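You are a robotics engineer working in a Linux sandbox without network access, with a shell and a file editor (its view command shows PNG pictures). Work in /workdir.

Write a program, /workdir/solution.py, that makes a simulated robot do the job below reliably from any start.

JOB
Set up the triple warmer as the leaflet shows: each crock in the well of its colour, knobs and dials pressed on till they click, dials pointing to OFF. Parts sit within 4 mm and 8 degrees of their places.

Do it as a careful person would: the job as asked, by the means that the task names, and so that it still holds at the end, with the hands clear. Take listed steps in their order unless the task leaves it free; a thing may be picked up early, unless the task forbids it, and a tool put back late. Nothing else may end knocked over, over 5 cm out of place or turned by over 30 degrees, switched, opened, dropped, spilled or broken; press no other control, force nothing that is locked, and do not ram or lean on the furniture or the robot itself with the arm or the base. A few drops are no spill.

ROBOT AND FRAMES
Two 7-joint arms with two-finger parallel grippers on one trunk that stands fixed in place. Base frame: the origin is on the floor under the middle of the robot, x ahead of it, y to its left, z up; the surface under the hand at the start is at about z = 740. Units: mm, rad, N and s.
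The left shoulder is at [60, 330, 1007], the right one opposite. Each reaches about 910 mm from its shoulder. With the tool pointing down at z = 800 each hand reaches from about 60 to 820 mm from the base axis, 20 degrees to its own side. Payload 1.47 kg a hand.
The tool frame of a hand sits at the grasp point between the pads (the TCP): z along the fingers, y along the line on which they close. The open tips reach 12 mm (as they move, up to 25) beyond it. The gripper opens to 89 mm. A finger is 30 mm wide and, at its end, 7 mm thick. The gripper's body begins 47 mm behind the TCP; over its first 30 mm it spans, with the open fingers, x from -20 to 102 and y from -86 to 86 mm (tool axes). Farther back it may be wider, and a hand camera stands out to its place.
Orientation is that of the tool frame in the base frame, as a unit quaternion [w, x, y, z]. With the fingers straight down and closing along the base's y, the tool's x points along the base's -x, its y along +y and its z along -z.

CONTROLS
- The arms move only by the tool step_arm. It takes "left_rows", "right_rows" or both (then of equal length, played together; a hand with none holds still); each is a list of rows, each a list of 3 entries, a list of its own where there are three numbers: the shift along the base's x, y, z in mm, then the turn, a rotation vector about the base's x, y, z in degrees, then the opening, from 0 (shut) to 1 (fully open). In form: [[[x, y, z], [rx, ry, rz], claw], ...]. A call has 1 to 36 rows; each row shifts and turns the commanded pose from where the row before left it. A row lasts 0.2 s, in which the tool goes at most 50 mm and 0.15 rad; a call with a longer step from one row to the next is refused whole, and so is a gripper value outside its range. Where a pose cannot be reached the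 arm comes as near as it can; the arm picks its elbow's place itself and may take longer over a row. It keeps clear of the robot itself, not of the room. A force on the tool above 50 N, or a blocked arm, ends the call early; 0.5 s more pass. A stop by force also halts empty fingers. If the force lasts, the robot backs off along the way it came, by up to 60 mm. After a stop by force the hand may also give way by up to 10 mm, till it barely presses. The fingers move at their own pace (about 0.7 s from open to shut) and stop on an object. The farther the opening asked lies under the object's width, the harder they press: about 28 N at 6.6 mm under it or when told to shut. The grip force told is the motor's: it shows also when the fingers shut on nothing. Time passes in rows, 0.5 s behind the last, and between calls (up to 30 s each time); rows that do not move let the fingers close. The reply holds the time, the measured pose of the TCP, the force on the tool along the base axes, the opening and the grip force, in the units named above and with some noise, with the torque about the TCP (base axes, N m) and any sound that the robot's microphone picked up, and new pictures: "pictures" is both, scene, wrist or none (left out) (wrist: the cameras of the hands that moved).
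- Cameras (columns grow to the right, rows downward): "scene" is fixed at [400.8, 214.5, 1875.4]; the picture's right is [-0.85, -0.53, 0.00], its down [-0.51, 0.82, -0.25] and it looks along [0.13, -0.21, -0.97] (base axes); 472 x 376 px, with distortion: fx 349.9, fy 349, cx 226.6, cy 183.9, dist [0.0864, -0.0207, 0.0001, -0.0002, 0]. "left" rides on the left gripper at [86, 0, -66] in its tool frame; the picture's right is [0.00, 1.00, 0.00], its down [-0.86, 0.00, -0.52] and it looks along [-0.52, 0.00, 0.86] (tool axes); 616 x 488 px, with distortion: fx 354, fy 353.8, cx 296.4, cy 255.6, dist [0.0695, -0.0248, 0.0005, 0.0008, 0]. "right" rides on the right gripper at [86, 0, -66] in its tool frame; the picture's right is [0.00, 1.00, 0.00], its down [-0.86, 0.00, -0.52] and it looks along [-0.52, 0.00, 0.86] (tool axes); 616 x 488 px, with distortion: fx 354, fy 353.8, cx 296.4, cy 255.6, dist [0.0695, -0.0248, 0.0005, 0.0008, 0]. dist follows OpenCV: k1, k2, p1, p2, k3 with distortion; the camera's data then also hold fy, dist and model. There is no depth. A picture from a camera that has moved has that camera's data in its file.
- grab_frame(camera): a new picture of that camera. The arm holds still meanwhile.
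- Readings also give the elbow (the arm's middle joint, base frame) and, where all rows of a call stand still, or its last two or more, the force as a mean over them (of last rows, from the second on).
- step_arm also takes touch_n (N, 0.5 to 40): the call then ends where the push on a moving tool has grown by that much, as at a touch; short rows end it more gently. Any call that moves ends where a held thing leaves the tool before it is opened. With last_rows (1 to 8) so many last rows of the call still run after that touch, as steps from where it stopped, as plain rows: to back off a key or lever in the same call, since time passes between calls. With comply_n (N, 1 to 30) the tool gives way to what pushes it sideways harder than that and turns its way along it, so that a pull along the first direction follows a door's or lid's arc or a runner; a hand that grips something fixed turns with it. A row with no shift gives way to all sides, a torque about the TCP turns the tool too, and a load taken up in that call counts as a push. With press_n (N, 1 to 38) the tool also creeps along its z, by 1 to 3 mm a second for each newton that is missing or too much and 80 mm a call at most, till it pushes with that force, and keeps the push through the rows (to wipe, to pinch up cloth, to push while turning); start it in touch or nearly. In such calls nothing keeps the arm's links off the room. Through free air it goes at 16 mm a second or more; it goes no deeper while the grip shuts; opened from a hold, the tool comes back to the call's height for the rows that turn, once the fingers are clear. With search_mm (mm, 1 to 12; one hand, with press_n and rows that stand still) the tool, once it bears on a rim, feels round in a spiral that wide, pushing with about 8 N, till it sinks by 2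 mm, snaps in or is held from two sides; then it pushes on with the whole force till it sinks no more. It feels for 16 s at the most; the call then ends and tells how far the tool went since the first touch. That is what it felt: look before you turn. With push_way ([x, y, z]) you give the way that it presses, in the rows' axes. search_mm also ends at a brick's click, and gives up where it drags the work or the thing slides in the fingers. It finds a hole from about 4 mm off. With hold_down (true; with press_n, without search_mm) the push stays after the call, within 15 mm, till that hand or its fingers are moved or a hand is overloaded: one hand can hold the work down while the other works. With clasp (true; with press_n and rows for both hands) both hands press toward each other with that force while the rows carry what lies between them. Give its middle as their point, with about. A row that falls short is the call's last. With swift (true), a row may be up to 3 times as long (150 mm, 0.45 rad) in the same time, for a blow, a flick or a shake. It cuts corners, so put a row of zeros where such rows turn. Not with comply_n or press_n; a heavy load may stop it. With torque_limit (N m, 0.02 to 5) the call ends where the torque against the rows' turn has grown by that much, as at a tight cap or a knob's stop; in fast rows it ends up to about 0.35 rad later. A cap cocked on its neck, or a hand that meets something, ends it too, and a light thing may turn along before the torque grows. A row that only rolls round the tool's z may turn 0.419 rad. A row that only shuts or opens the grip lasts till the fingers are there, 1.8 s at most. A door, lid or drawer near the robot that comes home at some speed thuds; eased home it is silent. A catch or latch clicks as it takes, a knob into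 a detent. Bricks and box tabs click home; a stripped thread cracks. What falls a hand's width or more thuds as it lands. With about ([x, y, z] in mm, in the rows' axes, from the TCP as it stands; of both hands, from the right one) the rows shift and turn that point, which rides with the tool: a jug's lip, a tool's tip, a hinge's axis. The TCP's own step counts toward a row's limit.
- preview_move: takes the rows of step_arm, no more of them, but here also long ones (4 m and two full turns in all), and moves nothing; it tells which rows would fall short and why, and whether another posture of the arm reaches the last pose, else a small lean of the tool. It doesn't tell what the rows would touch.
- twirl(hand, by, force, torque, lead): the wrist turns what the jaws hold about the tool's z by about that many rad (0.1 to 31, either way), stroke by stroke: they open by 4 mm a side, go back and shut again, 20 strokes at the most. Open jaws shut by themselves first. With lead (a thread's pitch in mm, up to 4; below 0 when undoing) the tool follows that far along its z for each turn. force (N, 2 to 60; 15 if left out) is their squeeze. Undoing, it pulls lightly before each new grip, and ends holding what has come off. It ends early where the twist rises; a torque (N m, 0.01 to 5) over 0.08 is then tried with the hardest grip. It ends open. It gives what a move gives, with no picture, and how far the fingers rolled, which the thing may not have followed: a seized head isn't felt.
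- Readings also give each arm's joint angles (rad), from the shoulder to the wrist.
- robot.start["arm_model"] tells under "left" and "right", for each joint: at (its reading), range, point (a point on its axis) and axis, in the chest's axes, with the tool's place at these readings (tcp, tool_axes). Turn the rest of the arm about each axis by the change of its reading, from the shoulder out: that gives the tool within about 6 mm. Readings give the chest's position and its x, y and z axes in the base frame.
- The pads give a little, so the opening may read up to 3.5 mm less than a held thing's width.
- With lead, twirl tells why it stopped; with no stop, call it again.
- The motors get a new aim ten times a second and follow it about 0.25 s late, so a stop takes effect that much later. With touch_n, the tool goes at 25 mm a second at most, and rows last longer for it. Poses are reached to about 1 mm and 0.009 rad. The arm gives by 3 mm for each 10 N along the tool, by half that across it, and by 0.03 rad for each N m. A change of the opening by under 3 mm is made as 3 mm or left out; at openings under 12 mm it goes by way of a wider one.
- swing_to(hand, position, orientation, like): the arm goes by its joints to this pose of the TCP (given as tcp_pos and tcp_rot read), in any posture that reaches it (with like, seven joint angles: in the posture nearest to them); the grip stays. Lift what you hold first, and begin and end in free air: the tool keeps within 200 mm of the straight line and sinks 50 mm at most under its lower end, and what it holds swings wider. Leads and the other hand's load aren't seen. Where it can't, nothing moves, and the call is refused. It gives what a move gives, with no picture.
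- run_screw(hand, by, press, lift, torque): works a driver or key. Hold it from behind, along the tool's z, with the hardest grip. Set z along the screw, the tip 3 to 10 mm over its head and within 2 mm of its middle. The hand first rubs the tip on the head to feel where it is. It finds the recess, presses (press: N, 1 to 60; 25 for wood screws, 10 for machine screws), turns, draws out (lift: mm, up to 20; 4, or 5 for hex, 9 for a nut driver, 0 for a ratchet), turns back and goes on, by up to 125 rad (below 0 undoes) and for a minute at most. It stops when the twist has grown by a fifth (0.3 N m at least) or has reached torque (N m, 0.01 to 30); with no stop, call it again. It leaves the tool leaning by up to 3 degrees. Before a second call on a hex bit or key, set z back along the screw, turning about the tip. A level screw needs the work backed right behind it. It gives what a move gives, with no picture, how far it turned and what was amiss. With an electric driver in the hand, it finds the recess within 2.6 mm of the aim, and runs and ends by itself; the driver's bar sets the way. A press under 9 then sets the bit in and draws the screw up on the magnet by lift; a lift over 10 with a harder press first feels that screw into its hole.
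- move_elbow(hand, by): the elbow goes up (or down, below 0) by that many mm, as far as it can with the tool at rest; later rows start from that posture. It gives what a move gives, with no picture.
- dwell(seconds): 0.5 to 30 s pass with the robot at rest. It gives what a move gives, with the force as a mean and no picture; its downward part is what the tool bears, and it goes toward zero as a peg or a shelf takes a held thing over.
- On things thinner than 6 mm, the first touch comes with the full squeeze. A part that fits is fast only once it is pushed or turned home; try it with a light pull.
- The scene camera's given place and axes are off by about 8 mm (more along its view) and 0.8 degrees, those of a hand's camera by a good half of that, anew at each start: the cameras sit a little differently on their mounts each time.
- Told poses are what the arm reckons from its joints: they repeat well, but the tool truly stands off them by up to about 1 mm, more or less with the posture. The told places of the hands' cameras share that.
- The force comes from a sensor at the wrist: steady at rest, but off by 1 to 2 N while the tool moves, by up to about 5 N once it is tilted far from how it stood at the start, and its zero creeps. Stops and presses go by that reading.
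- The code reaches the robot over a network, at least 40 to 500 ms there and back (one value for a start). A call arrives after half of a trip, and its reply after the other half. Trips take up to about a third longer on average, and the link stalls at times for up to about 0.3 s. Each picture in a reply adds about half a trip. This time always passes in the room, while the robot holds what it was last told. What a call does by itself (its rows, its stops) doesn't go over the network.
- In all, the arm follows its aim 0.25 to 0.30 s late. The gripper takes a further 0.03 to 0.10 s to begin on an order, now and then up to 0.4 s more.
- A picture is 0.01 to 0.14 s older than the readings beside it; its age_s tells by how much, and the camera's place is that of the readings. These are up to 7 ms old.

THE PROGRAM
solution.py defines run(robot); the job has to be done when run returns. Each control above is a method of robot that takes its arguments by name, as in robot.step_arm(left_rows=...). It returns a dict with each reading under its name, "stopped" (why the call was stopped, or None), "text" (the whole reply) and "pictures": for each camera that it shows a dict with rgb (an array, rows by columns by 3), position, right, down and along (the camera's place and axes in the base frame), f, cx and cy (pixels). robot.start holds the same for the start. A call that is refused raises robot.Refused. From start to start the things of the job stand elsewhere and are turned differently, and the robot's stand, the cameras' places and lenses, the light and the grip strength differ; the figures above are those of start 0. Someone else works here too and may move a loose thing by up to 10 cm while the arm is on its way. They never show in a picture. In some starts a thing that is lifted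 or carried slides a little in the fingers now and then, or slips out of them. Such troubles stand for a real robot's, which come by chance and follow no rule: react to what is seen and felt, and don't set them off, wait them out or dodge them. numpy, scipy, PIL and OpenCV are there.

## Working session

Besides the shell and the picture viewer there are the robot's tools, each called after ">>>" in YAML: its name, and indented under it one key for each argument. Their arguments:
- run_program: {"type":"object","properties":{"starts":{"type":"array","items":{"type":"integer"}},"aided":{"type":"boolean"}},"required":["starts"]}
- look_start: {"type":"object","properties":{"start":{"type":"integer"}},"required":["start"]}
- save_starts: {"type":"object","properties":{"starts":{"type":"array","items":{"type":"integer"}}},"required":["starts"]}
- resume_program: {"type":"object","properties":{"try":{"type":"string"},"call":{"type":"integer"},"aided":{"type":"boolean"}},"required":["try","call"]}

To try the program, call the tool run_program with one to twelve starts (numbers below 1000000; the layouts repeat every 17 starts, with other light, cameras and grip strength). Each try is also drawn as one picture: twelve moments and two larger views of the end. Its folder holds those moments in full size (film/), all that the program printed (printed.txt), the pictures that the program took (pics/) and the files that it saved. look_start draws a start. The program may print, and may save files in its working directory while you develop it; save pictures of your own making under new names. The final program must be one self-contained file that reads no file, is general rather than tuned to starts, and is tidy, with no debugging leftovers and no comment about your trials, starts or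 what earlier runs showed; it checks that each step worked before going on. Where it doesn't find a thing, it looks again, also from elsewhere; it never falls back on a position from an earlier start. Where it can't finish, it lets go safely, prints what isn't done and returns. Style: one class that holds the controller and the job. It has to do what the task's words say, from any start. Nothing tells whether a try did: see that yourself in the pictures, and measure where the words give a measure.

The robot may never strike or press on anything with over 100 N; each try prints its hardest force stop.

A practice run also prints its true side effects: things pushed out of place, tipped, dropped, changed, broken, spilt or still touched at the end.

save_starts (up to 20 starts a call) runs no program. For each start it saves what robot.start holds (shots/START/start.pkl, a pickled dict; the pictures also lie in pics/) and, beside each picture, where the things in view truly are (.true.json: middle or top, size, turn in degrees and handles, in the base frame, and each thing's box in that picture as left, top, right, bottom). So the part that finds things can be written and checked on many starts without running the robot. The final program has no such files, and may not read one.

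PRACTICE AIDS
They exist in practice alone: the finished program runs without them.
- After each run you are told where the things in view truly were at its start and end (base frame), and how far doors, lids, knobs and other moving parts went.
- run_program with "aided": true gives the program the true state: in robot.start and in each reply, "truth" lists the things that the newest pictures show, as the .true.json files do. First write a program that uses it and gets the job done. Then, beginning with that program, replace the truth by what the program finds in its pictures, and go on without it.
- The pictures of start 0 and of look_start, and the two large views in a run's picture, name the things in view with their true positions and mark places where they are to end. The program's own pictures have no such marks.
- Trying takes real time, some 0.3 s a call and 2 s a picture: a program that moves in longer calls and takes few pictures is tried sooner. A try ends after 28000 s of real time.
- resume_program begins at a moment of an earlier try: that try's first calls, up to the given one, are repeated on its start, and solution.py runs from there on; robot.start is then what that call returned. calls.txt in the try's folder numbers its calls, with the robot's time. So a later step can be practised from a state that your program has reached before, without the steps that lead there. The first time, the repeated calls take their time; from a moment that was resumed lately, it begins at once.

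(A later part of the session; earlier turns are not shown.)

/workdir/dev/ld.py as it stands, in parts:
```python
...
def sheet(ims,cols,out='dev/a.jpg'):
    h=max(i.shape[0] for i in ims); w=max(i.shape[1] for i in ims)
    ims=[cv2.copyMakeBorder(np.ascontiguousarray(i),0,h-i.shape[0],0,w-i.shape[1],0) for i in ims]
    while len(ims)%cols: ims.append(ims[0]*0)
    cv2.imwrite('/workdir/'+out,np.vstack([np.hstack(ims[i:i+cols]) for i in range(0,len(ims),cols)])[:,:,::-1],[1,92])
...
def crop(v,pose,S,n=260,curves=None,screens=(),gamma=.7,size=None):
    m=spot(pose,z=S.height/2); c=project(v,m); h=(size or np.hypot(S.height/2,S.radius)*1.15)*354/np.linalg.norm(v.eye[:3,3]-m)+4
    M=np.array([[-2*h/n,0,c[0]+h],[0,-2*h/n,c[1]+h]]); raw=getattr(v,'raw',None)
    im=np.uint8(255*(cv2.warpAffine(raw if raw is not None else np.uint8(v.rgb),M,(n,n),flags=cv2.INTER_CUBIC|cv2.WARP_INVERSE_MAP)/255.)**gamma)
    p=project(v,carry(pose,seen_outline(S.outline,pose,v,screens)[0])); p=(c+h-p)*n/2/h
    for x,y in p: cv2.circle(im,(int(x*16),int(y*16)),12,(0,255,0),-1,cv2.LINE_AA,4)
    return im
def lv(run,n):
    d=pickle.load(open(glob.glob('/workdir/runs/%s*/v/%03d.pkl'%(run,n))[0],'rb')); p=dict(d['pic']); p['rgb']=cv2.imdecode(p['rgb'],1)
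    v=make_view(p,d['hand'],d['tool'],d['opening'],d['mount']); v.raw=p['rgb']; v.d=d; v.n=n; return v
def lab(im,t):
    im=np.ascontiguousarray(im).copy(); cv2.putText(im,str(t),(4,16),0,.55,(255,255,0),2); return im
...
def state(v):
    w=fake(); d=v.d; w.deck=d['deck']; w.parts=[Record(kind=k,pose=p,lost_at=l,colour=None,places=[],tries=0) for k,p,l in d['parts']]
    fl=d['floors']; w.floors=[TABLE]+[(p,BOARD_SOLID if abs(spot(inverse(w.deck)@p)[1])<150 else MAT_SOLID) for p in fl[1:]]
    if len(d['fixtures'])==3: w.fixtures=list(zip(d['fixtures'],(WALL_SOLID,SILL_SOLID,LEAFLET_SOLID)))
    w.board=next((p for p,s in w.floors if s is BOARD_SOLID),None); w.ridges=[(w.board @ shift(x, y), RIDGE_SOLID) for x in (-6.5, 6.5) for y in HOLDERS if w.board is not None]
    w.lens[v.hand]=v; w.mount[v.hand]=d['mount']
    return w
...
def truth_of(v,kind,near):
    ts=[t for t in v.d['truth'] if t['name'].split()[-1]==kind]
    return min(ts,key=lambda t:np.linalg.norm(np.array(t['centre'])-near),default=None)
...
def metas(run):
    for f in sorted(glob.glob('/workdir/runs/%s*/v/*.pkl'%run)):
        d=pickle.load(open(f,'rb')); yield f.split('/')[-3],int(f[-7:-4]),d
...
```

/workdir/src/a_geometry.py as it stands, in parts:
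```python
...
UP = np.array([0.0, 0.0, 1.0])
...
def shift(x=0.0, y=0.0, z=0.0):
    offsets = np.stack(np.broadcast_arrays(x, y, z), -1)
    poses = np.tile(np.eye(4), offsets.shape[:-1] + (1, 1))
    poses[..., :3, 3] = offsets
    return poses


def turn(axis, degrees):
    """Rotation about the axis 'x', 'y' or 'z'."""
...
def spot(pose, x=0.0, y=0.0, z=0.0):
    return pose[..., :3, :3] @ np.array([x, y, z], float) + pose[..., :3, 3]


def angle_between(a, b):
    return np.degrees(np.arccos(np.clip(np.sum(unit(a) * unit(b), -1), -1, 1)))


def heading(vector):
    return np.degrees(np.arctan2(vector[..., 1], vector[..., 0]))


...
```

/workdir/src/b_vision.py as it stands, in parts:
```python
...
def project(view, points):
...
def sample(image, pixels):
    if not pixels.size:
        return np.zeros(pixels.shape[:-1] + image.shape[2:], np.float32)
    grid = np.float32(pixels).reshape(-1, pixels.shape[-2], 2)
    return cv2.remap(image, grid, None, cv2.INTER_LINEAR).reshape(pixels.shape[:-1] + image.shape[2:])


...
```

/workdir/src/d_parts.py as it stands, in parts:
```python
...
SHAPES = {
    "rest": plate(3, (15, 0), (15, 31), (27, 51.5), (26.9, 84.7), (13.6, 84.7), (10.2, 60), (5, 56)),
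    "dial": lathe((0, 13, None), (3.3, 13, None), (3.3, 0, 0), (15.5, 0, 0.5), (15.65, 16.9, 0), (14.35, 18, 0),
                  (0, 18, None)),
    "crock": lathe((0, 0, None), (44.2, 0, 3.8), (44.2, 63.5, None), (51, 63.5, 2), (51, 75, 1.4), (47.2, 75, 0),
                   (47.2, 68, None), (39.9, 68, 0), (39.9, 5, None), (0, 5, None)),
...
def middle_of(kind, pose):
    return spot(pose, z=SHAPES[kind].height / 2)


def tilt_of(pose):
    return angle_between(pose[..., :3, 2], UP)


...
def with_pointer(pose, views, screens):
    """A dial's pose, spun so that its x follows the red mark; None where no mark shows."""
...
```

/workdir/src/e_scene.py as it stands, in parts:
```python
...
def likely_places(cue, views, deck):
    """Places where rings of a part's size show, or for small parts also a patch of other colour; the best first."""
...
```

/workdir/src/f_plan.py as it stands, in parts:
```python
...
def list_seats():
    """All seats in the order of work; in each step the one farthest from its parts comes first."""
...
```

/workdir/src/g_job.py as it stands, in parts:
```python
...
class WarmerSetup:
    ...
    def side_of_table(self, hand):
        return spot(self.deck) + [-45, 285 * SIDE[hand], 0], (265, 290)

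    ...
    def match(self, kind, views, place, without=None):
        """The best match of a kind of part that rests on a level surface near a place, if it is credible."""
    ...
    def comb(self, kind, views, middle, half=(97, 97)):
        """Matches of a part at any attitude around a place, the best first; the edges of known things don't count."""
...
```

>>> run_program:
  starts: [90,85,86,93,97,98,99,100,101,104,105,107]
  aided: true

```text
start 90: the program ran to its end; ended at 1053 s after 679 calls; force stops 0; side effects: none; picture: runs/030_start90/film.png
truly, at the start (base frame, mm): triple warmer middle [605.0, 92.0, 780.0], turned -90.0 degrees; small red crock middle [609.0, 373.0, 787.0], turned 159.0 degrees; small lid middle [425.0, -317.0, 764.0], turned 169.0 degrees; lid rest middle [420.0, 217.0, 792.0], turned -90.0 degrees; small cream crock middle [642.0, 599.0, 783.0], turned 162.0 degrees; small lid middle [588.0, -240.0, 764.0], turned 80.0 degrees; lid rest middle [420.0, 132.0, 792.0], turned -90.0 degrees; small green crock middle [455.0, 557.0, 787.0], turned 74.0 degrees; small lid middle [682.0, -365.0, 762.0], turned 89.0 degrees; lid rest middle [420.0, 47.0, 792.0], turned -90.0 degrees; spoon cup middle [386.0, -22.0, 781.0], turned -14.0 degrees; lid knob middle [596.0, -397.0, 753.0], turned -61.0 degrees; grey dial middle [401.0, 381.0, 759.0], turned 117.0 degrees; lid knob middle [451.0, -98.0, 755.0], turned -138.0 degrees; grey dial middle [718.0, 328.0, 755.0], turned 171.0 degrees; lid knob middle [682.0, -203.0, 763.0], turned -87.0 degrees
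truly, at the end (base frame, mm): triple warmer middle [605.0, 92.0, 780.0], turned -90.0 degrees; small red crock middle [617.0, 213.0, 799.0], turned 145.0 degrees; small lid middle [617.0, 92.0, 844.0], turned 110.0 degrees; lid rest middle [686.0, 212.0, 830.0], turned -90.0 degrees; small cream crock middle [618.0, 93.0, 799.0], turned 83.0 degrees; small lid middle [616.0, 213.0, 844.0], turned 48.0 degrees; lid rest middle [686.0, 93.0, 830.0], turned -90.0 degrees; small green crock middle [617.0, -27.0, 799.0], turned -111.0 degrees; small lid middle [616.0, -27.0, 844.0], turned 155.0 degrees; lid rest middle [687.0, -28.0, 830.0], turned -90.0 degrees; spoon cup middle [542.0, 33.0, 814.0], turned 125.0 degrees; lid knob middle [616.0, -27.0, 858.0], turned -17.0 degrees; grey dial middle [536.0, 92.0, 817.0], turned -89.0 degrees; lid knob middle [616.0, 213.0, 858.0], turned -91.0 degrees; grey dial middle [536.0, -28.0, 817.0], turned -90.0 degrees; lid knob middle [617.0, 92.0, 858.0], turned -139.0 degrees
Setback: the fingers didn't close on the dial as they should
Setback: the dial isn't where it was
The warmer is set up.

start 85: the program ran to its end; ended at 772 s after 509 calls; force stops 0; side effects: none; picture: runs/030_start85/film.png
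truly, at the start (base frame, mm): triple warmer middle [650.0, -117.0, 780.0], turned -91.0 degrees; small red crock middle [612.0, 185.0, 787.0], turned -93.0 degrees; small lid middle [465.0, -503.0, 764.0], turned 25.0 degrees; lid rest middle [485.0, 17.0, 792.0], turned -90.0 degrees; small cream crock middle [813.0, 241.0, 783.0], turned -118.0 degrees; small lid middle [605.0, -392.0, 764.0], turned -90.0 degrees; lid rest middle [485.0, -68.0, 792.0], turned -90.0 degrees; small green crock middle [496.0, 341.0, 787.0], turned -28.0 degrees; small lid middle [762.0, -460.0, 764.0], turned 74.0 degrees; lid rest middle [485.0, -153.0, 792.0], turned -90.0 degrees; spoon cup middle [426.0, -296.0, 771.0], turned -13.0 degrees; lid knob middle [647.0, -601.0, 753.0], turned -158.0 degrees; grey dial middle [415.0, 94.0, 749.0], turned -77.0 degrees; lid knob middle [591.0, -603.0, 753.0], turned 102.0 degrees; grey dial middle [594.0, 347.0, 759.0], turned -176.0 degrees; lid knob middle [685.0, -338.0, 763.0], turned 10.0 degrees
truly, at the end (base frame, mm): triple warmer middle [650.0, -117.0, 780.0], turned -91.0 degrees; small red crock middle [666.0, 2.0, 799.0], turned -40.0 degrees; small lid middle [659.0, -236.0, 844.0], turned -74.0 degrees; lid rest middle [732.0, 0.0, 831.0], turned -92.0 degrees; small cream crock middle [664.0, -118.0, 799.0], turned -110.0 degrees; small lid middle [666.0, 1.0, 844.0], turned 24.0 degrees; lid rest middle [731.0, -119.0, 830.0], turned -92.0 degrees; small green crock middle [659.0, -237.0, 799.0], turned -162.0 degrees; small lid middle [663.0, -119.0, 844.0], turned 162.0 degrees; lid rest middle [728.0, -239.0, 830.0], turned -91.0 degrees; spoon cup middle [587.0, -176.0, 814.0], turned -100.0 degrees;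 lid knob middle [663.0, -119.0, 858.0], turned -139.0 degrees; grey dial middle [578.0, -235.0, 817.0], turned -92.0 degrees; lid knob middle [659.0, -236.0, 858.0], turned 147.0 degrees; grey dial middle [584.0, 5.0, 817.0], turned -92.0 degrees; lid knob middle [666.0, 1.0, 858.0], turned -61.0 degrees
The warmer is set up.

start 86: the program ran to its end; ended at 818 s after 528 calls; force stops 0; side effects: none; picture: runs/030_start86/film.png
truly, at the start (base frame, mm): triple warmer middle [505.0, -8.0, 780.0], turned -90.0 degrees; small red crock middle [454.0, 270.0, 787.0], turned -91.0 degrees; small lid middle [395.0, -455.0, 763.0], turned -44.0 degrees; lid rest middle [335.0, 117.0, 792.0], turned -90.0 degrees; small cream crock middle [601.0, 409.0, 787.0], turned -170.0 degrees; small lid middle [491.0, -277.0, 764.0], turned -85.0 degrees; lid rest middle [335.0, 32.0, 792.0], turned -90.0 degrees; small green crock middle [317.0, 351.0, 787.0], turned 26.0 degrees; small lid middle [606.0, -387.0, 764.0], turned -113.0 degrees; lid rest middle [335.0, -53.0, 792.0], turned -90.0 degrees; spoon cup middle [368.0, -132.0, 781.0], turned 38.0 degrees; lid knob middle [378.0, -298.0, 763.0], turned 71.0 degrees; grey dial middle [310.0, 240.0, 759.0], turned -62.0 degrees; lid knob middle [555.0, -482.0, 753.0], turned 146.0 degrees; grey dial middle [381.0, 472.0, 749.0], turned 144.0 degrees; lid knob middle [380.0, -246.0, 763.0], turned -40.0 degrees
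truly, at the end (base frame, mm): triple warmer middle [505.0, -8.0, 780.0], turned -90.0 degrees; small red crock middle [516.0, 111.0, 799.0], turned -44.0 degrees; small lid middle [518.0, -128.0, 844.0], turned -164.0 degrees; lid rest middle [585.0, 112.0, 830.0], turned -90.0 degrees; small cream crock middle [517.0, -8.0, 799.0], turned -97.0 degrees; small lid middle [516.0, 110.0, 844.0], turned 81.0 degrees; lid rest middle [586.0, -8.0, 830.0], turned -90.0 degrees; small green crock middle [518.0, -128.0, 799.0], turned 163.0 degrees; small lid middle [516.0, -9.0, 844.0], turned 44.0 degrees; lid rest middle [586.0, -127.0, 830.0], turned -90.0 degrees; spoon cup middle [443.0, -68.0, 814.0], turned 174.0 degrees; lid knob middle [516.0, -9.0, 858.0], turned -4.0 degrees; grey dial middle [436.0, -128.0, 817.0], turned -89.0 degrees; lid knob middle [518.0, -128.0, 858.0], turned -170.0 degrees; grey dial middle [435.0, 112.0, 817.0], turned -90.0 degrees; lid knob middle [516.0, 110.0, 858.0], turned -64.0 degrees
The warmer is set up.

start 93: the program ran to its end; ended at 754 s after 508 calls; force stops 0; side effects: none; picture: runs/030_start93/film.png
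truly, at the start (base frame, mm): triple warmer middle [625.0, 96.0, 780.0], turned -84.0 degrees; small red crock middle [565.0, 380.0, 787.0], turned -91.0 degrees; small lid middle [526.0, -362.0, 763.0], turned -60.0 degrees; lid rest middle [438.0, 208.0, 792.0], turned -90.0 degrees; small cream crock middle [695.0, 499.0, 787.0], turned -100.0 degrees; small lid middle [470.0, -186.0, 764.0], turned -142.0 degrees; lid rest middle [438.0, 123.0, 792.0], turned -90.0 degrees; small green crock middle [412.0, 477.0, 787.0], turned -125.0 degrees; small lid middle [726.0, -332.0, 762.0], turned -145.0 degrees; lid rest middle [438.0, 38.0, 792.0], turned -90.0 degrees; spoon cup middle [376.0, 110.0, 771.0], turned 125.0 degrees; lid knob middle [734.0, -191.0, 753.0], turned 29.0 degrees; grey dial middle [574.0, 477.0, 759.0], turned 96.0 degrees; lid knob middle [367.0, -129.0, 753.0], turned 165.0 degrees; grey dial middle [386.0, 307.0, 749.0], turned -138.0 degrees; lid knob middle [621.0, -389.0, 753.0], turned 105.0 degrees
truly, at the end (base frame, mm): triple warmer middle [625.0, 96.0, 780.0], turned -83.0 degrees; small red crock middle [624.0, 218.0, 799.0], turned -10.0 degrees; small lid middle [651.0, -22.0, 844.0], turned 61.0 degrees; lid rest middle [692.0, 224.0, 830.0], turned -83.0 degrees; small cream crock middle [637.0, 97.0, 799.0], turned 165.0 degrees; small lid middle [623.0, 217.0, 844.0], turned -72.0 degrees; lid rest middle [706.0, 105.0, 830.0], turned -83.0 degrees; small green crock middle [652.0, -21.0, 799.0], turned 11.0 degrees; small lid middle [636.0, 97.0, 844.0], turned -67.0 degrees; lid rest middle [719.0, -13.0, 830.0], turned -83.0 degrees; spoon cup middle [570.0, 30.0, 814.0], turned -147.0 degrees; lid knob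 middle [623.0, 217.0, 858.0], turned -11.0 degrees; grey dial middle [556.0, 88.0, 817.0], turned -83.0 degrees; lid knob middle [636.0, 97.0, 858.0], turned 178.0 degrees; grey dial middle [570.0, -31.0, 817.0], turned -85.0 degrees; lid knob middle [651.0, -22.0, 858.0], turned 57.0 degrees
The warmer is set up.

start 97: the program ran to its end; ended at 932 s after 558 calls; force stops 0; side effects: none; picture: runs/030_start97/film.png
truly, at the start (base frame, mm): triple warmer middle [705.0, 42.0, 780.0], turned -90.0 degrees; small red crock middle [636.0, 318.0, 787.0], turned -88.0 degrees; small lid middle [528.0, -387.0, 764.0], turned -93.0 degrees; lid rest middle [525.0, 145.0, 792.0], turned -93.0 degrees; small cream crock middle [824.0, 346.0, 784.0], turned -75.0 degrees; small lid middle [639.0, -251.0, 764.0], turned -93.0 degrees; lid rest middle [521.0, 60.0, 792.0], turned -93.0 degrees; small green crock middle [484.0, 416.0, 787.0], turned 28.0 degrees; small lid middle [760.0, -407.0, 764.0], turned 72.0 degrees; lid rest middle [517.0, -25.0, 792.0], turned -93.0 degrees; spoon cup middle [617.0, -399.0, 781.0], turned 129.0 degrees; lid knob middle [746.0, -306.0, 763.0], turned 34.0 degrees; grey dial middle [629.0, 517.0, 749.0], turned 23.0 degrees; lid knob middle [860.0, -215.0, 753.0], turned -137.0 degrees; grey dial middle [492.0, 313.0, 759.0], turned -149.0 degrees; lid knob middle [753.0, -193.0, 763.0], turned -16.0 degrees
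truly, at the end (base frame, mm): triple warmer middle [705.0, 42.0, 780.0], turned -90.0 degrees; small red crock middle [717.0, 161.0, 799.0], turned -41.0 degrees; small lid middle [716.0, -79.0, 844.0], turned 26.0 degrees; lid rest middle [785.0, 161.0, 830.0], turned -90.0 degrees; small cream crock middle [718.0, 41.0, 799.0], turned -62.0 degrees; small lid middle [716.0, 161.0, 844.0], turned -131.0 degrees; lid rest middle [785.0, 42.0, 830.0], turned 90.0 degrees; small green crock middle [717.0, -79.0, 799.0], turned -114.0 degrees; small lid middle [716.0, 41.0, 844.0], turned 144.0 degrees; lid rest middle [784.0, -77.0, 831.0], turned -90.0 degrees; spoon cup middle [643.0, -19.0, 814.0], turned 105.0 degrees; lid knob middle [716.0, -79.0, 858.0], turned 55.0 degrees; grey dial middle [635.0, 161.0, 817.0], turned -90.0 degrees; lid knob middle [716.0, 41.0, 858.0], turned -174.0 degrees; grey dial middle [636.0, 41.0, 817.0], turned -91.0 degrees; lid knob middle [716.0, 161.0, 858.0], turned -41.0 degrees
The warmer is set up.

start 98: the program ran to its end; ended at 1078 s after 545 calls; force stops 0; side effects: none; picture: runs/030_start98/film.png
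truly, at the start (base frame, mm): triple warmer middle [505.0, -8.0, 780.0], turned -90.0 degrees; small red crock middle [463.0, 277.0, 787.0], turned -90.0 degrees; small lid middle [328.0, -389.0, 764.0], turned -173.0 degrees; lid rest middle [322.0, 105.0, 792.0], turned -91.0 degrees; small cream crock middle [560.0, 414.0, 787.0], turned 83.0 degrees; small lid middle [464.0, -521.0, 759.0], turned -175.0 degrees; lid rest middle [320.0, 20.0, 792.0], turned -91.0 degrees; small green crock middle [341.0, 359.0, 787.0], turned 87.0 degrees; small lid middle [653.0, -454.0, 760.0], turned -117.0 degrees; lid rest middle [319.0, -65.0, 792.0], turned -91.0 degrees; spoon cup middle [283.0, -181.0, 781.0], turned -127.0 degrees; lid knob middle [425.0, -360.0, 763.0], turned 125.0 degrees; grey dial middle [557.0, 281.0, 759.0], turned 33.0 degrees; lid knob middle [442.0, -296.0, 763.0], turned -121.0 degrees; grey dial middle [431.0, 461.0, 749.0], turned 40.0 degrees; lid knob middle [522.0, -257.0, 763.0], turned -30.0 degrees
truly, at the end (base frame, mm): triple warmer middle [505.0, -8.0, 780.0], turned -90.0 degrees; small red crock middle [519.0, 112.0, 799.0], turned -37.0 degrees; small lid middle [519.0, 111.0, 844.0], turned 125.0 degrees; lid rest middle [586.0, 113.0, 830.0], turned -90.0 degrees; small cream crock middle [517.0, -8.0, 799.0], turned 151.0 degrees; small lid middle [516.0, -130.0, 844.0], turned -13.0 degrees; lid rest middle [587.0, -8.0, 830.0], turned -90.0 degrees; small green crock middle [517.0, -129.0, 799.0], turned -158.0 degrees; small lid middle [517.0, -9.0, 844.0], turned -39.0 degrees; lid rest middle [587.0, -129.0, 830.0], turned -90.0 degrees; spoon cup middle [442.0, -68.0, 814.0], turned 17.0 degrees; lid knob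 middle [516.0, -130.0, 858.0], turned 58.0 degrees; grey dial middle [436.0, -8.0, 817.0], turned -90.0 degrees; lid knob middle [517.0, -9.0, 858.0], turned 173.0 degrees; grey dial middle [436.0, 112.0, 817.0], turned -91.0 degrees; lid knob middle [519.0, 111.0, 858.0], turned 149.0 degrees
Setback: the fingers didn't close on the crock as they should
Setback: the crock isn't where it was
The warmer is set up.

start 99: the program ran to its end; ended at 905 s after 599 calls; force stops 0; side effects: none; picture: runs/030_start99/film.png
truly, at the start (base frame, mm): triple warmer middle [655.0, 42.0, 780.0], turned -90.0 degrees; small red crock middle [583.0, 319.0, 787.0], turned -88.0 degrees; small lid middle [538.0, -455.0, 760.0], turned -177.0 degrees; lid rest middle [485.0, 167.0, 792.0], turned -90.0 degrees; small cream crock middle [789.0, 392.0, 777.0], turned -6.0 degrees; small lid middle [660.0, -290.0, 764.0], turned -14.0 degrees; lid rest middle [485.0, 82.0, 792.0], turned -90.0 degrees; small green crock middle [471.0, 415.0, 787.0], turned -88.0 degrees; small lid middle [704.0, -405.0, 763.0], turned 97.0 degrees; lid rest middle [485.0, -3.0, 792.0], turned -90.0 degrees; spoon cup middle [413.0, 11.0, 771.0], turned -70.0 degrees; lid knob middle [424.0, -197.0, 754.0], turned -147.0 degrees; grey dial middle [690.0, 508.0, 749.0], turned -158.0 degrees; lid knob middle [488.0, -186.0, 753.0], turned 51.0 degrees; grey dial middle [784.0, 197.0, 749.0], turned 148.0 degrees; lid knob middle [857.0, -239.0, 754.0], turned -169.0 degrees
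truly, at the end (base frame, mm): triple warmer middle [655.0, 42.0, 780.0], turned -90.0 degrees; small red crock middle [666.0, 161.0, 799.0], turned 21.0 degrees; small lid middle [668.0, -79.0, 844.0], turned -64.0 degrees; lid rest middle [736.0, 163.0, 830.0], turned -90.0 degrees; small cream crock middle [666.0, 43.0, 799.0], turned -45.0 degrees; small lid middle [665.0, 162.0, 844.0], turned -52.0 degrees; lid rest middle [736.0, 42.0, 830.0], turned -90.0 degrees; small green crock middle [669.0, -78.0, 799.0], turned 62.0 degrees; small lid middle [665.0, 43.0, 844.0], turned -175.0 degrees; lid rest middle [736.0, -78.0, 830.0], turned -90.0 degrees; spoon cup middle [593.0, -18.0, 814.0], turned -86.0 degrees; lid knob middle [665.0, 43.0, 858.0], turned 74.0 degrees; grey dial middle [586.0, 162.0, 817.0], turned -88.0 degrees; lid knob middle [665.0, 162.0, 858.0], turned 169.0 degrees; grey dial middle [586.0, 42.0, 817.0], turned -89.0 degrees; lid knob middle [668.0, -79.0, 858.0], turned 152.0 degrees
The warmer is set up.

start 100: the program ran to its end; ended at 935 s after 556 calls; force stops 0; side effects: none; picture: runs/030_start100/film.png
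truly, at the start (base frame, mm): triple warmer middle [570.0, -54.0, 780.0], turned -90.0 degrees; small red crock middle [501.0, 215.0, 787.0], turned 160.0 degrees; small lid middle [337.0, -460.0, 764.0], turned 19.0 degrees; lid rest middle [405.0, 63.0, 792.0], turned -96.0 degrees; small cream crock middle [665.0, 353.0, 787.0], turned -108.0 degrees; small lid middle [451.0, -320.0, 764.0], turned 89.0 degrees; lid rest middle [396.0, -21.0, 792.0], turned -96.0 degrees; small green crock middle [358.0, 352.0, 787.0], turned -170.0 degrees; small lid middle [660.0, -325.0, 761.0], turned 85.0 degrees; lid rest middle [387.0, -106.0, 792.0], turned -96.0 degrees; spoon cup middle [332.0, -262.0, 763.0], turned 169.0 degrees; lid knob middle [373.0, -365.0, 763.0], turned -100.0 degrees; grey dial middle [385.0, 232.0, 759.0], turned 36.0 degrees; lid knob middle [298.0, -289.0, 754.0], turned -120.0 degrees; grey dial middle [455.0, 408.0, 749.0], turned 55.0 degrees; lid knob middle [568.0, -546.0, 753.0], turned -69.0 degrees
truly, at the end (base frame, mm): triple warmer middle [570.0, -54.0, 780.0], turned -90.0 degrees; small red crock middle [584.0, 67.0, 799.0], turned -102.0 degrees; small lid middle [580.0, -175.0, 844.0], turned -8.0 degrees; lid rest middle [653.0, 65.0, 830.0], turned -90.0 degrees; small cream crock middle [583.0, -55.0, 799.0], turned -115.0 degrees; small lid middle [583.0, -55.0, 844.0], turned 34.0 degrees; lid rest middle [652.0, -55.0, 830.0], turned -90.0 degrees; small green crock middle [581.0, -174.0, 799.0], turned -36.0 degrees; small lid middle [582.0, 66.0, 844.0], turned 127.0 degrees; lid rest middle [648.0, -174.0, 831.0], turned -90.0 degrees; spoon cup middle [508.0, -113.0, 814.0], turned -152.0 degrees; lid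 knob middle [583.0, -55.0, 858.0], turned 31.0 degrees; grey dial middle [500.0, -173.0, 817.0], turned -89.0 degrees; lid knob middle [582.0, 66.0, 858.0], turned 155.0 degrees; grey dial middle [502.0, 67.0, 817.0], turned -91.0 degrees; lid knob middle [580.0, -175.0, 858.0], turned 20.0 degrees
Setback: the crock slipped out of the fingers
The warmer is set up.

start 101: the program ran to its end; ended at 1005 s after 595 calls; force stops 0; side effects: none; picture: runs/030_start101/film.png
truly, at the start (base frame, mm): triple warmer middle [595.0, 38.0, 780.0], turned -91.0 degrees; small red crock middle [580.0, 315.0, 787.0], turned -88.0 degrees; small lid middle [426.0, -374.0, 764.0], turned -155.0 degrees; lid rest middle [435.0, 167.0, 792.0], turned -90.0 degrees; small cream crock middle [721.0, 407.0, 787.0], turned 149.0 degrees; small lid middle [580.0, -243.0, 764.0], turned -90.0 degrees; lid rest middle [435.0, 82.0, 792.0], turned -90.0 degrees; small green crock middle [454.0, 457.0, 787.0], turned -115.0 degrees; small lid middle [726.0, -413.0, 762.0], turned -161.0 degrees; lid rest middle [435.0, -3.0, 792.0], turned -90.0 degrees; spoon cup middle [372.0, 48.0, 771.0], turned -98.0 degrees; lid knob middle [737.0, -211.0, 763.0], turned -140.0 degrees; grey dial middle [594.0, 526.0, 749.0], turned 174.0 degrees; lid knob middle [622.0, -422.0, 753.0], turned 44.0 degrees; grey dial middle [438.0, 319.0, 759.0], turned -115.0 degrees; lid knob middle [743.0, -119.0, 753.0], turned -35.0 degrees
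truly, at the end (base frame, mm): triple warmer middle [595.0, 38.0, 780.0], turned -91.0 degrees; small red crock middle [608.0, 158.0, 799.0], turned 4.0 degrees; small lid middle [606.0, 36.0, 844.0], turned 122.0 degrees; lid rest middle [675.0, 157.0, 831.0], turned -91.0 degrees; small cream crock middle [607.0, 37.0, 799.0], turned 170.0 degrees; small lid middle [607.0, 158.0, 844.0], turned 24.0 degrees; lid rest middle [674.0, 38.0, 831.0], turned -91.0 degrees; small green crock middle [606.0, -82.0, 799.0], turned 16.0 degrees; small lid middle [605.0, -83.0, 844.0], turned -30.0 degrees; lid rest middle [675.0, -83.0, 830.0], turned -91.0 degrees; spoon cup middle [532.0, -21.0, 814.0], turned -109.0 degrees; lid knob middle [606.0, 36.0, 858.0], turned -123.0 degrees; grey dial middle [527.0, 159.0, 817.0], turned -91.0 degrees; lid knob middle [605.0, -83.0, 858.0], turned 73.0 degrees; grey dial middle [526.0, 39.0, 817.0], turned -92.0 degrees; lid knob middle [607.0, 158.0, 858.0], turned -89.0 degrees
Setback: the fingers didn't close on the dial as they should
Setback: the dial isn't where it was
Setback: the red dial doesn't sit right
The warmer is set up.

start 104: the program ran to its end; ended at 1095 s after 622 calls; force stops 0; side effects: none; picture: runs/030_start104/film.png
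truly, at the start (base frame, mm): triple warmer middle [605.0, -58.0, 780.0], turned -90.0 degrees; small red crock middle [405.0, 210.0, 787.0], turned -66.0 degrees; small lid middle [383.0, -455.0, 764.0], turned 147.0 degrees; lid rest middle [435.0, 67.0, 792.0], turned -90.0 degrees; small cream crock middle [747.0, 342.0, 783.0], turned 12.0 degrees; small lid middle [534.0, -316.0, 764.0], turned 84.0 degrees; lid rest middle [435.0, -18.0, 792.0], turned -90.0 degrees; small green crock middle [428.0, 431.0, 783.0], turned 10.0 degrees; small lid middle [627.0, -545.0, 760.0], turned 123.0 degrees; lid rest middle [435.0, -103.0, 792.0], turned -90.0 degrees; spoon cup middle [422.0, -283.0, 766.0], turned -180.0 degrees; lid knob middle [391.0, -301.0, 763.0], turned 91.0 degrees; grey dial middle [500.0, 341.0, 759.0], turned -104.0 degrees; lid knob middle [752.0, -436.0, 753.0], turned -101.0 degrees; grey dial middle [678.0, 433.0, 756.0], turned 51.0 degrees; lid knob middle [701.0, -353.0, 763.0], turned 176.0 degrees
truly, at the end (base frame, mm): triple warmer middle [605.0, -58.0, 780.0], turned -90.0 degrees; small red crock middle [618.0, 62.0, 799.0], turned 38.0 degrees; small lid middle [618.0, -59.0, 844.0], turned -55.0 degrees; lid rest middle [686.0, 62.0, 830.0], turned -90.0 degrees; small cream crock middle [618.0, -58.0, 799.0], turned -26.0 degrees; small lid middle [618.0, 62.0, 844.0], turned 24.0 degrees; lid rest middle [686.0, -58.0, 830.0], turned -90.0 degrees; small green crock middle [619.0, -178.0, 799.0], turned -121.0 degrees; small lid middle [619.0, -179.0, 844.0], turned 45.0 degrees; lid rest middle [687.0, -178.0, 830.0], turned -90.0 degrees; spoon cup middle [543.0, -118.0, 814.0], turned 142.0 degrees; lid knob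 middle [618.0, -59.0, 858.0], turned -148.0 degrees; grey dial middle [536.0, -58.0, 817.0], turned -93.0 degrees; lid knob middle [619.0, -179.0, 858.0], turned -26.0 degrees; grey dial middle [536.0, 62.0, 817.0], turned -90.0 degrees; lid knob middle [618.0, 62.0, 858.0], turned 138.0 degrees
Setback: the fingers didn't close on the dial as they should
Setback: the dial isn't where it was
The warmer is set up.

start 105: the program ran to its end; ended at 942 s after 589 calls; force stops 0; side effects: none; picture: runs/030_start105/film.png
truly, at the start (base frame, mm): triple warmer middle [503.0, -109.0, 780.0], turned -90.0 degrees; small red crock middle [314.0, 148.0, 787.0], turned -137.0 degrees; small lid middle [314.0, -456.0, 764.0], turned -178.0 degrees; lid rest middle [311.0, 9.0, 792.0], turned -88.0 degrees; small cream crock middle [588.0, 233.0, 787.0], turned 94.0 degrees; small lid middle [457.0, -387.0, 764.0], turned -90.0 degrees; lid rest middle [315.0, -76.0, 792.0], turned -88.0 degrees; small green crock middle [348.0, 375.0, 783.0], turned 14.0 degrees; small lid middle [650.0, -469.0, 760.0], turned 77.0 degrees; lid rest middle [319.0, -161.0, 792.0], turned -88.0 degrees; spoon cup middle [267.0, -344.0, 771.0], turned -92.0 degrees; lid knob middle [266.0, -549.0, 753.0], turned 166.0 degrees; grey dial middle [523.0, 373.0, 749.0], turned -42.0 degrees; lid knob middle [447.0, -612.0, 753.0], turned -95.0 degrees; grey dial middle [596.0, 370.0, 749.0], turned -28.0 degrees; lid knob middle [545.0, -516.0, 763.0], turned -23.0 degrees
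truly, at the end (base frame, mm): triple warmer middle [503.0, -109.0, 780.0], turned -90.0 degrees; small red crock middle [515.0, 11.0, 799.0], turned -143.0 degrees; small lid middle [517.0, -229.0, 844.0], turned -165.0 degrees; lid rest middle [584.0, 12.0, 830.0], turned -90.0 degrees; small cream crock middle [515.0, -108.0, 799.0], turned -177.0 degrees; small lid middle [515.0, 10.0, 844.0], turned -86.0 degrees; lid rest middle [585.0, -108.0, 830.0], turned -90.0 degrees; small green crock middle [516.0, -228.0, 799.0], turned -146.0 degrees; small lid middle [514.0, -110.0, 844.0], turned -176.0 degrees; lid rest middle [583.0, -228.0, 831.0], turned -90.0 degrees; spoon cup middle [441.0, -169.0, 814.0], turned -90.0 degrees; lid knob middle [517.0, -229.0, 858.0], turned -65.0 degrees; grey dial middle [434.0, 11.0, 817.0], turned -85.0 degrees; lid knob middle [514.0, -110.0, 858.0], turned -7.0 degrees; grey dial middle [434.0, -109.0, 817.0], turned -90.0 degrees; lid knob middle [515.0, 10.0, 858.0], turned 91.0 degrees
Setback: the fingers didn't close on the dial as they should
Setback: the dial isn't where it was
The warmer is set up.

start 107: the program ran to its end; ended at 1230 s after 701 calls; force stops 0; side effects: none; picture: runs/030_start107/film.png
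truly, at the start (base frame, mm): triple warmer middle [605.0, 92.0, 780.0], turned -90.0 degrees; small red crock middle [609.0, 372.0, 787.0], turned 159.0 degrees; small lid middle [425.0, -317.0, 764.0], turned 169.0 degrees; lid rest middle [420.0, 217.0, 792.0], turned -90.0 degrees; small cream crock middle [642.0, 598.0, 783.0], turned 162.0 degrees; small lid middle [588.0, -240.0, 764.0], turned 80.0 degrees; lid rest middle [420.0, 132.0, 792.0], turned -90.0 degrees; small green crock middle [455.0, 557.0, 787.0], turned 74.0 degrees; small lid middle [682.0, -366.0, 762.0], turned 89.0 degrees; lid rest middle [420.0, 47.0, 792.0], turned -90.0 degrees; spoon cup middle [386.0, -22.0, 781.0], turned -14.0 degrees; lid knob middle [596.0, -397.0, 753.0], turned -61.0 degrees; grey dial middle [401.0, 380.0, 759.0], turned 117.0 degrees; lid knob middle [450.0, -98.0, 755.0], turned -138.0 degrees; grey dial middle [718.0, 328.0, 755.0], turned 171.0 degrees; lid knob middle [682.0, -203.0, 763.0], turned -87.0 degrees
truly, at the end (base frame, mm): triple warmer middle [605.0, 92.0, 780.0], turned -90.0 degrees; small red crock middle [619.0, 213.0, 799.0], turned 154.0 degrees; small lid middle [618.0, 91.0, 844.0], turned -52.0 degrees; lid rest middle [684.0, 211.0, 831.0], turned -90.0 degrees; small cream crock middle [619.0, 92.0, 799.0], turned 85.0 degrees; small lid middle [618.0, 212.0, 844.0], turned 180.0 degrees; lid rest middle [687.0, 92.0, 830.0], turned -90.0 degrees; small green crock middle [618.0, -29.0, 799.0], turned -103.0 degrees; small lid middle [617.0, -29.0, 844.0], turned -112.0 degrees; lid rest middle [686.0, -28.0, 830.0], turned -90.0 degrees; spoon cup middle [543.0, 32.0, 814.0], turned 119.0 degrees; lid knob middle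 [617.0, -29.0, 858.0], turned 85.0 degrees; grey dial middle [536.0, 92.0, 817.0], turned -89.0 degrees; lid knob middle [618.0, 91.0, 858.0], turned 88.0 degrees; grey dial middle [536.0, -28.0, 817.0], turned -89.0 degrees; lid knob middle [618.0, 212.0, 858.0], turned -129.0 degrees
Setback: not found: knob
The warmer is set up.
```

```bash
cd /workdir; python dev/an.py 030 400; grep -n "red dial" runs/030_start105/log.txt | head -3 | cut -c1-200;  n=$(grep -n "plan_seating dial.*red dial" runs/030_start105/log.txt | tail -1 | cut -d: -f1); sed -n "$n,$((n+24))p" runs/030_start105/log.txt | sed 's/stopped in row.*//; s/cpu.*//' | cut -c1-150
```

```text
030_start100 #67 green-rest:2taps; !pick_up the crock slipped out of the fingers; #309 comb(crock); #475 green-knob:2taps; #517 relay(cup t77 c3.8); cpu77
030_start101 #70 relay(dial t0 c1.4); #89 green-rest:2taps; !pick_up the fingers didn't close on the dial as they should; #259 comb(dial); #294 BAD(red dial); cpu70
030_start104 #90 green-rest:5taps; #176 relay(dial t35 c1.7); !pick_up the fingers didn't close on the dial as they should; #205 comb(dial); #286 relay(dial t31 c2.9); #543 green-knob:2taps; #583 relay(cup t90 c2.5); REFUSED; cpu90
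030_start105 !pick_up the fingers didn't close on the dial as they should; #193 comb(dial); #450 relay(knob t175 c3.6); #470 relay(knob t78 c2.1); #489 cream-knob:3taps; #533 green-knob:2taps; cpu79
030_start107 #244 red-rest:2taps; #276 relay(dial t25 c1.9); #542 relay(knob t98 c2.0); #564 relay(knob t100 c3.5); cpu138
030_start85 #86 cream-rest:2taps; #245 green-crock:cost5.2; #270 cream-crock:cost4.6; #387 red-knob:2taps; cpu55
030_start86 #115 red-rest:2taps; #384 red-knob:5taps; #469 green-knob:2taps; cpu51
030_start90 #154 cream-rest:2taps; #187 red-rest:2taps; #222 relay(dial t21 c1.6); !pick_up the fingers didn't close on the dial as they should; #249 comb(dial); WRONG #398 crock [637.9 597.1 781.3] t9 [642.0, 599.0, 783.0] 8; #520 relay(knob t101 c1.7); #543 relay(knob t76 c2.0); cpu112
030_start93 #110 red-rest:3taps; #417 cream-knob:2taps; cpu48
030_start97 REFUSED; #114 cream-rest:2taps; #306 cream-crock:cost4.7; #462 cream-knob:3taps; cpu63
030_start98 #71 relay(dial t0 c2.9); !pick_up the fingers didn't close on the crock as they should; #326 comb(crock); cpu72
030_start99 #68 relay(dial t0 c2.9); #403 red-knob:4taps; #453 relay(knob t80 c2.5); #510 relay(knob t75 c6.7); #531 relay(knob t76 c2.3); cpu75
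92:399 #239 plan_seating dial<540.0 424.1 740.7 t0.2 h134> red dial -> move(left c2.5 lean-30 w31 sp14 pick<539.4 420.0 772.8 t150.1 h-98> put<432.0 8.3 840.8 t150.0 h-142>)  cpu0.6
103:426 #258 check_seated red dial -> True  cpu0.1
108:439 #266 press_home red dial ->   cpu0.1
399 #239 plan_seating dial<540.0 424.1 740.7 t0.2 h134> red dial -> move(left c2.5 lean-30 w31 sp14 pick<539.4 420.0 772.8 t150.1 h-98> put<432.0 8.3 
403 #242 confirm dial<540.1 424.2 740.6 t0.2 h134> view74 ->   
410 #246 pick_up dial<540.1 424.2 740.6 t0.2 h134> move(left c2.5 lean-30 w31 sp14 pick<539.4 420.0 772.8 t150.1 h-98> put<432.0 8.3 840.8 t150.0 h-14
413 #249 see_load view75 ->  held [ 11.    0.9 -30.5] lean -30.1 roll 0.2 spin -127.0 
413 #249 track_deck left ->  view75 <504.5 -109.7 808.9 t0.0 h0> 0.34 
416 #251 see_load view76 ->  held [ 10.8   1.1 -30.4] lean -30.2 roll 0.1 spin -128.7 
416 #251 track_deck left ->  view76 <503.7 -109.3 809.4 t0.0 h0> 0.16 
   #254 step_arm {'touch_n': 4} <429.6 7.3 849.9 t149.5 h-137> F [1.5 0.5 0.4] op 30.8 
   #255 step_arm {'press_n': 6, 'search_mm': 4} <430.2 7.6 842.0 t150.1 h-137> F [-0.3  0.1  0.6] op 30.8 
426 #258 track_deck left ->  view77 <504.5 -109.6 809.0 t0.0 h0> 0.24 
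   sits_in [view77] True [ 0.7 -0.8  0.  -0.   0.  -0. ] 0.46
426 #258 check_seated red dial -> True  
429 #261 track_deck left ->  view78 <504.1 -108.9 808.1 t0.0 h0> 0.10 
   #263 step_arm {'touch_n': 3} <431.3 20.5 853.7 t172.3 h-60> F [0.  0.1 0.7] op 0.0 
   #264 step_arm {'press_n': 12, 'comply_n': 2} <431.3 20.6 853.3 t172.9 h-60> F [-0.6  0.3  9.8] op 0.0  
   #265 step_arm {'press_n': 20, 'comply_n': 2} <430.9 20.6 851.9 t173.4 h-60> F [-2.1  2.  18. ] op 0.0  ['heard: snap']
439 #266 press_home red dial ->   
439 #267 track_deck left ->  view79 <504.3 -108.9 808.1 t0.0 h0> 0.10 
   sits_in [view79] True [ 0.2  0.2  0.   0.  -0.  -0. ] 0.50
439 #267 check_seated red dial -> True  
446 #272 locate crock<349.0 370.0 746.6 t7.8 h-6> -> True  
446 #272 plan_seating crock<349.0 370.0 746.6 t7.8 h-6> green crock -> move(left c1.6 lean-10 w16 sp14 pick<336.8 339.5 831.7 t169.5 h-21> put<514.6 -
450 #275 confirm crock<349.1 369.3 746.5 t8.1 h-6> view82 ->   
459 #279 pick_up crock<349.1 369.3 746.5 t8.1 h-6> move(left c1.6 lean-10 w16 sp14 pick<336.8 339.5 831.7 t169.5 h-21> put<514.6 -185.4 842.1 t170.0 h
464 #282 see_load view83 ->  held [  9.1  44.2 -78.6] lean -9.7 roll 0.0 spin 15.6 
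```

```bash
cd /workdir && grep -n "^def with_pointer" -A28 src/d_parts.py; cat > dev/q45.py <<'EOF'
exec(open('dev/ld.py').read())
E=[]
for run in sorted(glob.glob('runs/0[23][0-9]_*')):
    last={}
    for _,n,d in metas(run[5:]+'/'[:0]):
        if _!=run[5:] or not d['truth']: continue
        w=next((t for t in d['truth'] if 'warmer' in t['name']),None)
        for t in d['truth']:
            if w and 'dial' in t['name'] and t['centre'][2]==817: last[round((t['centre'][1]-w['centre'][1])/120)]=(t['yaw']-w['yaw']+180)%360-180
    E+=[(e,run[5:],k) for k,e in last.items()]
print(len(E),np.unique([e[0] for e in E],return_counts=True),[e for e in E if abs(e[0])>3])
EOF
OMP_NUM_THREADS=1 timeout 500 python dev/q45.py
```

```text
280:def with_pointer(pose, views, screens):
281-    """A dial's pose, spun so that its x follows the red mark; None where no mark shows."""
282-    angles = np.arange(0, 360, 3.0)
283-    spokes = carry(pose @ turn("z", angles), [(r, 0, SHAPES["dial"].height) for r in (6, 8, 10, 12)])
284-    sums, counts = np.zeros(len(angles)), np.full(len(angles), 1e-6)
285-    for view in views:
286-        pixels = project(view, spokes)
287-        shown = (sample(view.free, pixels) > 0.99) & (angle_between(pose[:3, 2], spot(view.eye) - spot(pose)) < 72)
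288-        shown &= in_sight(spokes.reshape(-1, 3), spot(view.eye), screens).reshape(shown.shape)
289-        if shown.any():
290-            red = redness(sample(view.rgb, pixels))
291-            sums, counts = sums + ((red - np.median(red[shown])) * shown).sum(1), counts + shown.sum(1)
292-    red = sums / counts
293-    if red.max() < 0.12:
294-        return None
295-    offsets = wrapped(angles - angles[red.argmax()])
296-    weights = np.maximum(red - 0.3 * red.max(), 0) * (np.abs(offsets) < 30)
297-    pose = pose @ turn("z", angles[red.argmax()] + np.average(offsets, weights=weights))
298-    return fit_part("dial", pose, views, screens, (1, 1, 0.5, 0.5, 0.5, 10), pose, marked=True,
299-                    rounds=((4, 3, 2), (2, 2, 2)))
300-
301-
187 (array([-129.,   -4.,   -3.,   -2.,   -1.,    0.,    1.,    2.,    3.,    5.,  132.]), array([ 1,  1,  4, 19, 40, 67, 37, 13,  3,  1,  1])) [(132.0, '021_start40', -3), (-4.0, '021_start48', 1), (-129.0, '029_start84', -2), (5.0, '030_start105', 1)]
```

```bash
cd /workdir && cat > dev/q46.py <<'EOF'
exec(open('dev/ld.py').read())
ims=[]
for n in (73,74,75,76,77,78,79):
    v=lv('030_start105',n); w=state(v); t=truth_of(v,'dial',spot(v.tool))
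    P=shift(*t['centre'])@turn('z',t['yaw']+180)@shift(z=-9); m=with_pointer(P,[v],[])
    print(n,t['centre'],t['yaw'],t['tilt'],None if m is None else round(heading(m[:3,0])-180,1)%360-360, 'view angle',round(angle_between(spot(v.eye)-spot(P),UP)))
    if n>=76: ims.append(lab(crop(v,P,SHAPES['dial'],230),n))
sheet(ims,4)
EOF
OMP_NUM_THREADS=1 python dev/q46.py; head -12 runs/030_start107/log.txt | cut -c1-200
```

```text
73 [539.0, 424.0, 749.0] -46.0 0 -47.39999999999998 view angle 39
74 [539.0, 424.0, 749.0] -46.0 0 -47.80000000000001 view angle 47
75 [436.0, 11.0, 877.0] -90.0 0 -128.9 view angle 68
76 [434.0, 11.0, 838.0] -86.0 1 -108.19999999999999 view angle 68
77 [434.0, 11.0, 818.0] -85.0 0 -87.30000000000001 view angle 49
78 [434.0, 11.0, 818.0] -85.0 0 -84.60000000000002 view angle 31
79 [434.0, 11.0, 817.0] -85.0 0 -84.80000000000001 view angle 30
11 #5 find_warmer  -> <605.0 88.2 808.0 t0.0 h-1>  cpu0.2
37 #20 calibrate_camera left ->  <605.9 90.8 808.2 t0.0 h-0>{'left': array([-2.2,  2.5, -7.4,  0.2, -0.1, -0.2])} cpu2.1
87 #49 calibrate_camera right ->  <605.4 90.7 807.7 t0.0 h-0>{'left': array([-2.2,  2.5, -7.4,  0.2, -0.1, -0.2]), 'right': array([ 1.6,  0.2, -3. , -0. ,  0.1, -0.2])} cpu2.2
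240 #116 find_warmer  -> <605.0 88.2 808.0 t0.0 h-1>  cpu0.1
266 #130 calibrate_camera left ->  <606.0 90.8 808.2 t0.0 h-0>{'left': array([-2.1,  2.1, -7.4,  0.2, -0.1, -0.2]), 'right': array([ 1.6,  0.2, -3. , -0. ,  0.1, -0.2])} cpu2.0
317 #158 calibrate_camera right ->  <605.6 90.8 807.6 t0.0 h-0>{'left': array([-2.1,  2.1, -7.4,  0.2, -0.1, -0.2]), 'right': array([ 1.6, -0.3, -3.1, -0.1,  0.1, -0.2])} cpu2.0
394 #194 effort_to_take dial<716.5 326.6 747.3 t19.8 h1> -> 1.239202249206476  cpu0.5
394 #194 effort_to_take knob<450.5 -112.0 757.8 t94.0 h-94> -> 1.3447152200814227  cpu0.8
407 #199 locate rest<420.7 45.6 748.9 t0.0 h-1> -> True  cpu0.4
407 #199 plan_seating rest<420.7 45.6 748.9 t0.0 h-1> green rest -> move(right c0.4 lean10 w54 sp14 pick<419.1 45.6 829.6 t170.0 h-1> put<684.9 -29.3 868.3 t170.0 h-0>)  cpu0.5
413 #203 confirm rest<420.4 45.3 748.9 t0.1 h-0> view87 ->   cpu0.0
421 #207 pick_up rest<420.4 45.3 748.9 t0.1 h-0> move(right c0.4 lean10 w54 sp14 pick<419.1 45.6 829.6 t170.0 h-1> put<684.9 -29.3 868.3 t170.0 h-0>) ->   cpu0.1
```

View /workdir/dev/a.jpg

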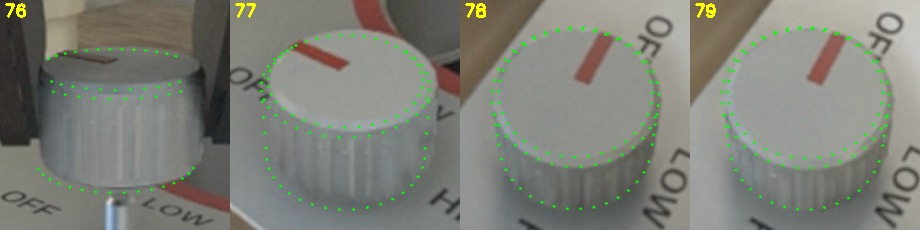

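```bash
cd /workdir && cat > dev/q47.py <<'EOF'
exec(open('dev/ld.py').read())
run='030_start107'; M=[(n,d) for r,n,d in metas(run) if d['call']<116]
groups=[]
for n,d in M:
    if not groups or groups[-1][0]!=d['hand']: groups.append((d['hand'],[]))
    groups[-1][1].append(n)
print(groups)
last=lv(run,M[-1][0]); w=state(last); print([(p.kind,spot(p.pose).round()) for p in w.parts if p.kind in('knob','cup')])
w.seats=list_seats(); ims=[]
for hand,ns in groups[1:]:
    if hand!='right': continue
    ns=ns[-7:]; views=[lv(run,n) for n in ns]; t=time.time()
    ms=w.comb('knob',views,*w.side_of_table(hand)); print(ns,[(middle_of('knob',m.pose).round(),round(tilt_of(m.pose)),round(m.support,2)) for m in ms],round(time.time()-t))
    pl=np.array([450,-98,755.]); L=list(itertools.islice(filter(w.is_open,likely_places('small',views,w.deck)),30)); print(' rank',[i for i,p in enumerate(L) if np.linalg.norm((p-pl)[:2])<20],len(L), w.match('knob',views,pl) and 'match')
    ims+=[lab(crop(v,shift(450,-98,742),SHAPES['knob'],150,size=45),v.n) for v in views if sample(v.free,project(v,pl[None]))[0]>.5][:3]
sheet(ims,9)
EOF
OMP_NUM_THREADS=1 timeout 560 python dev/q47.py
```

```text
[('left', [0, 1, 2, 3, 4, 5, 6, 7, 8, 9, 10, 11, 12]), ('right', [13, 14, 15, 16, 17, 18, 19, 20, 21, 22, 23, 24]), ('left', [25, 26, 27, 28, 29, 30]), ('right', [31, 32, 33, 34, 35, 36]), ('left', [37, 38, 39, 40, 41, 42]), ('right', [43, 44, 45, 46, 47, 48])]
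[('knob', array([ 596., -398.,  740.])), ('knob', array([ 682., -205.,  749.])), ('cup', array([387., -24., 750.]))]
[18, 19, 20, 21, 22, 23, 24] [(array([451., -99., 755.]), 102, np.float64(0.56)), (array([819., -87., 779.]), 17, np.float64(0.61)), (array([828.,   2., 780.]), 48, np.float64(0.54))] 10
 rank [2] 30 None
[31, 32, 33, 34, 35, 36] [(array([451., -99., 755.]), 103, np.float64(0.54)), (array([819., -84., 780.]), 14, np.float64(0.76)), (array([822., -82., 780.]), 42, np.float64(0.73))] 9
 rank [0] 30 None
[43, 44, 45, 46, 47, 48] [(array([ 451., -100.,  755.]), 102, np.float64(0.6))] 10
 rank [0] 30 None
```

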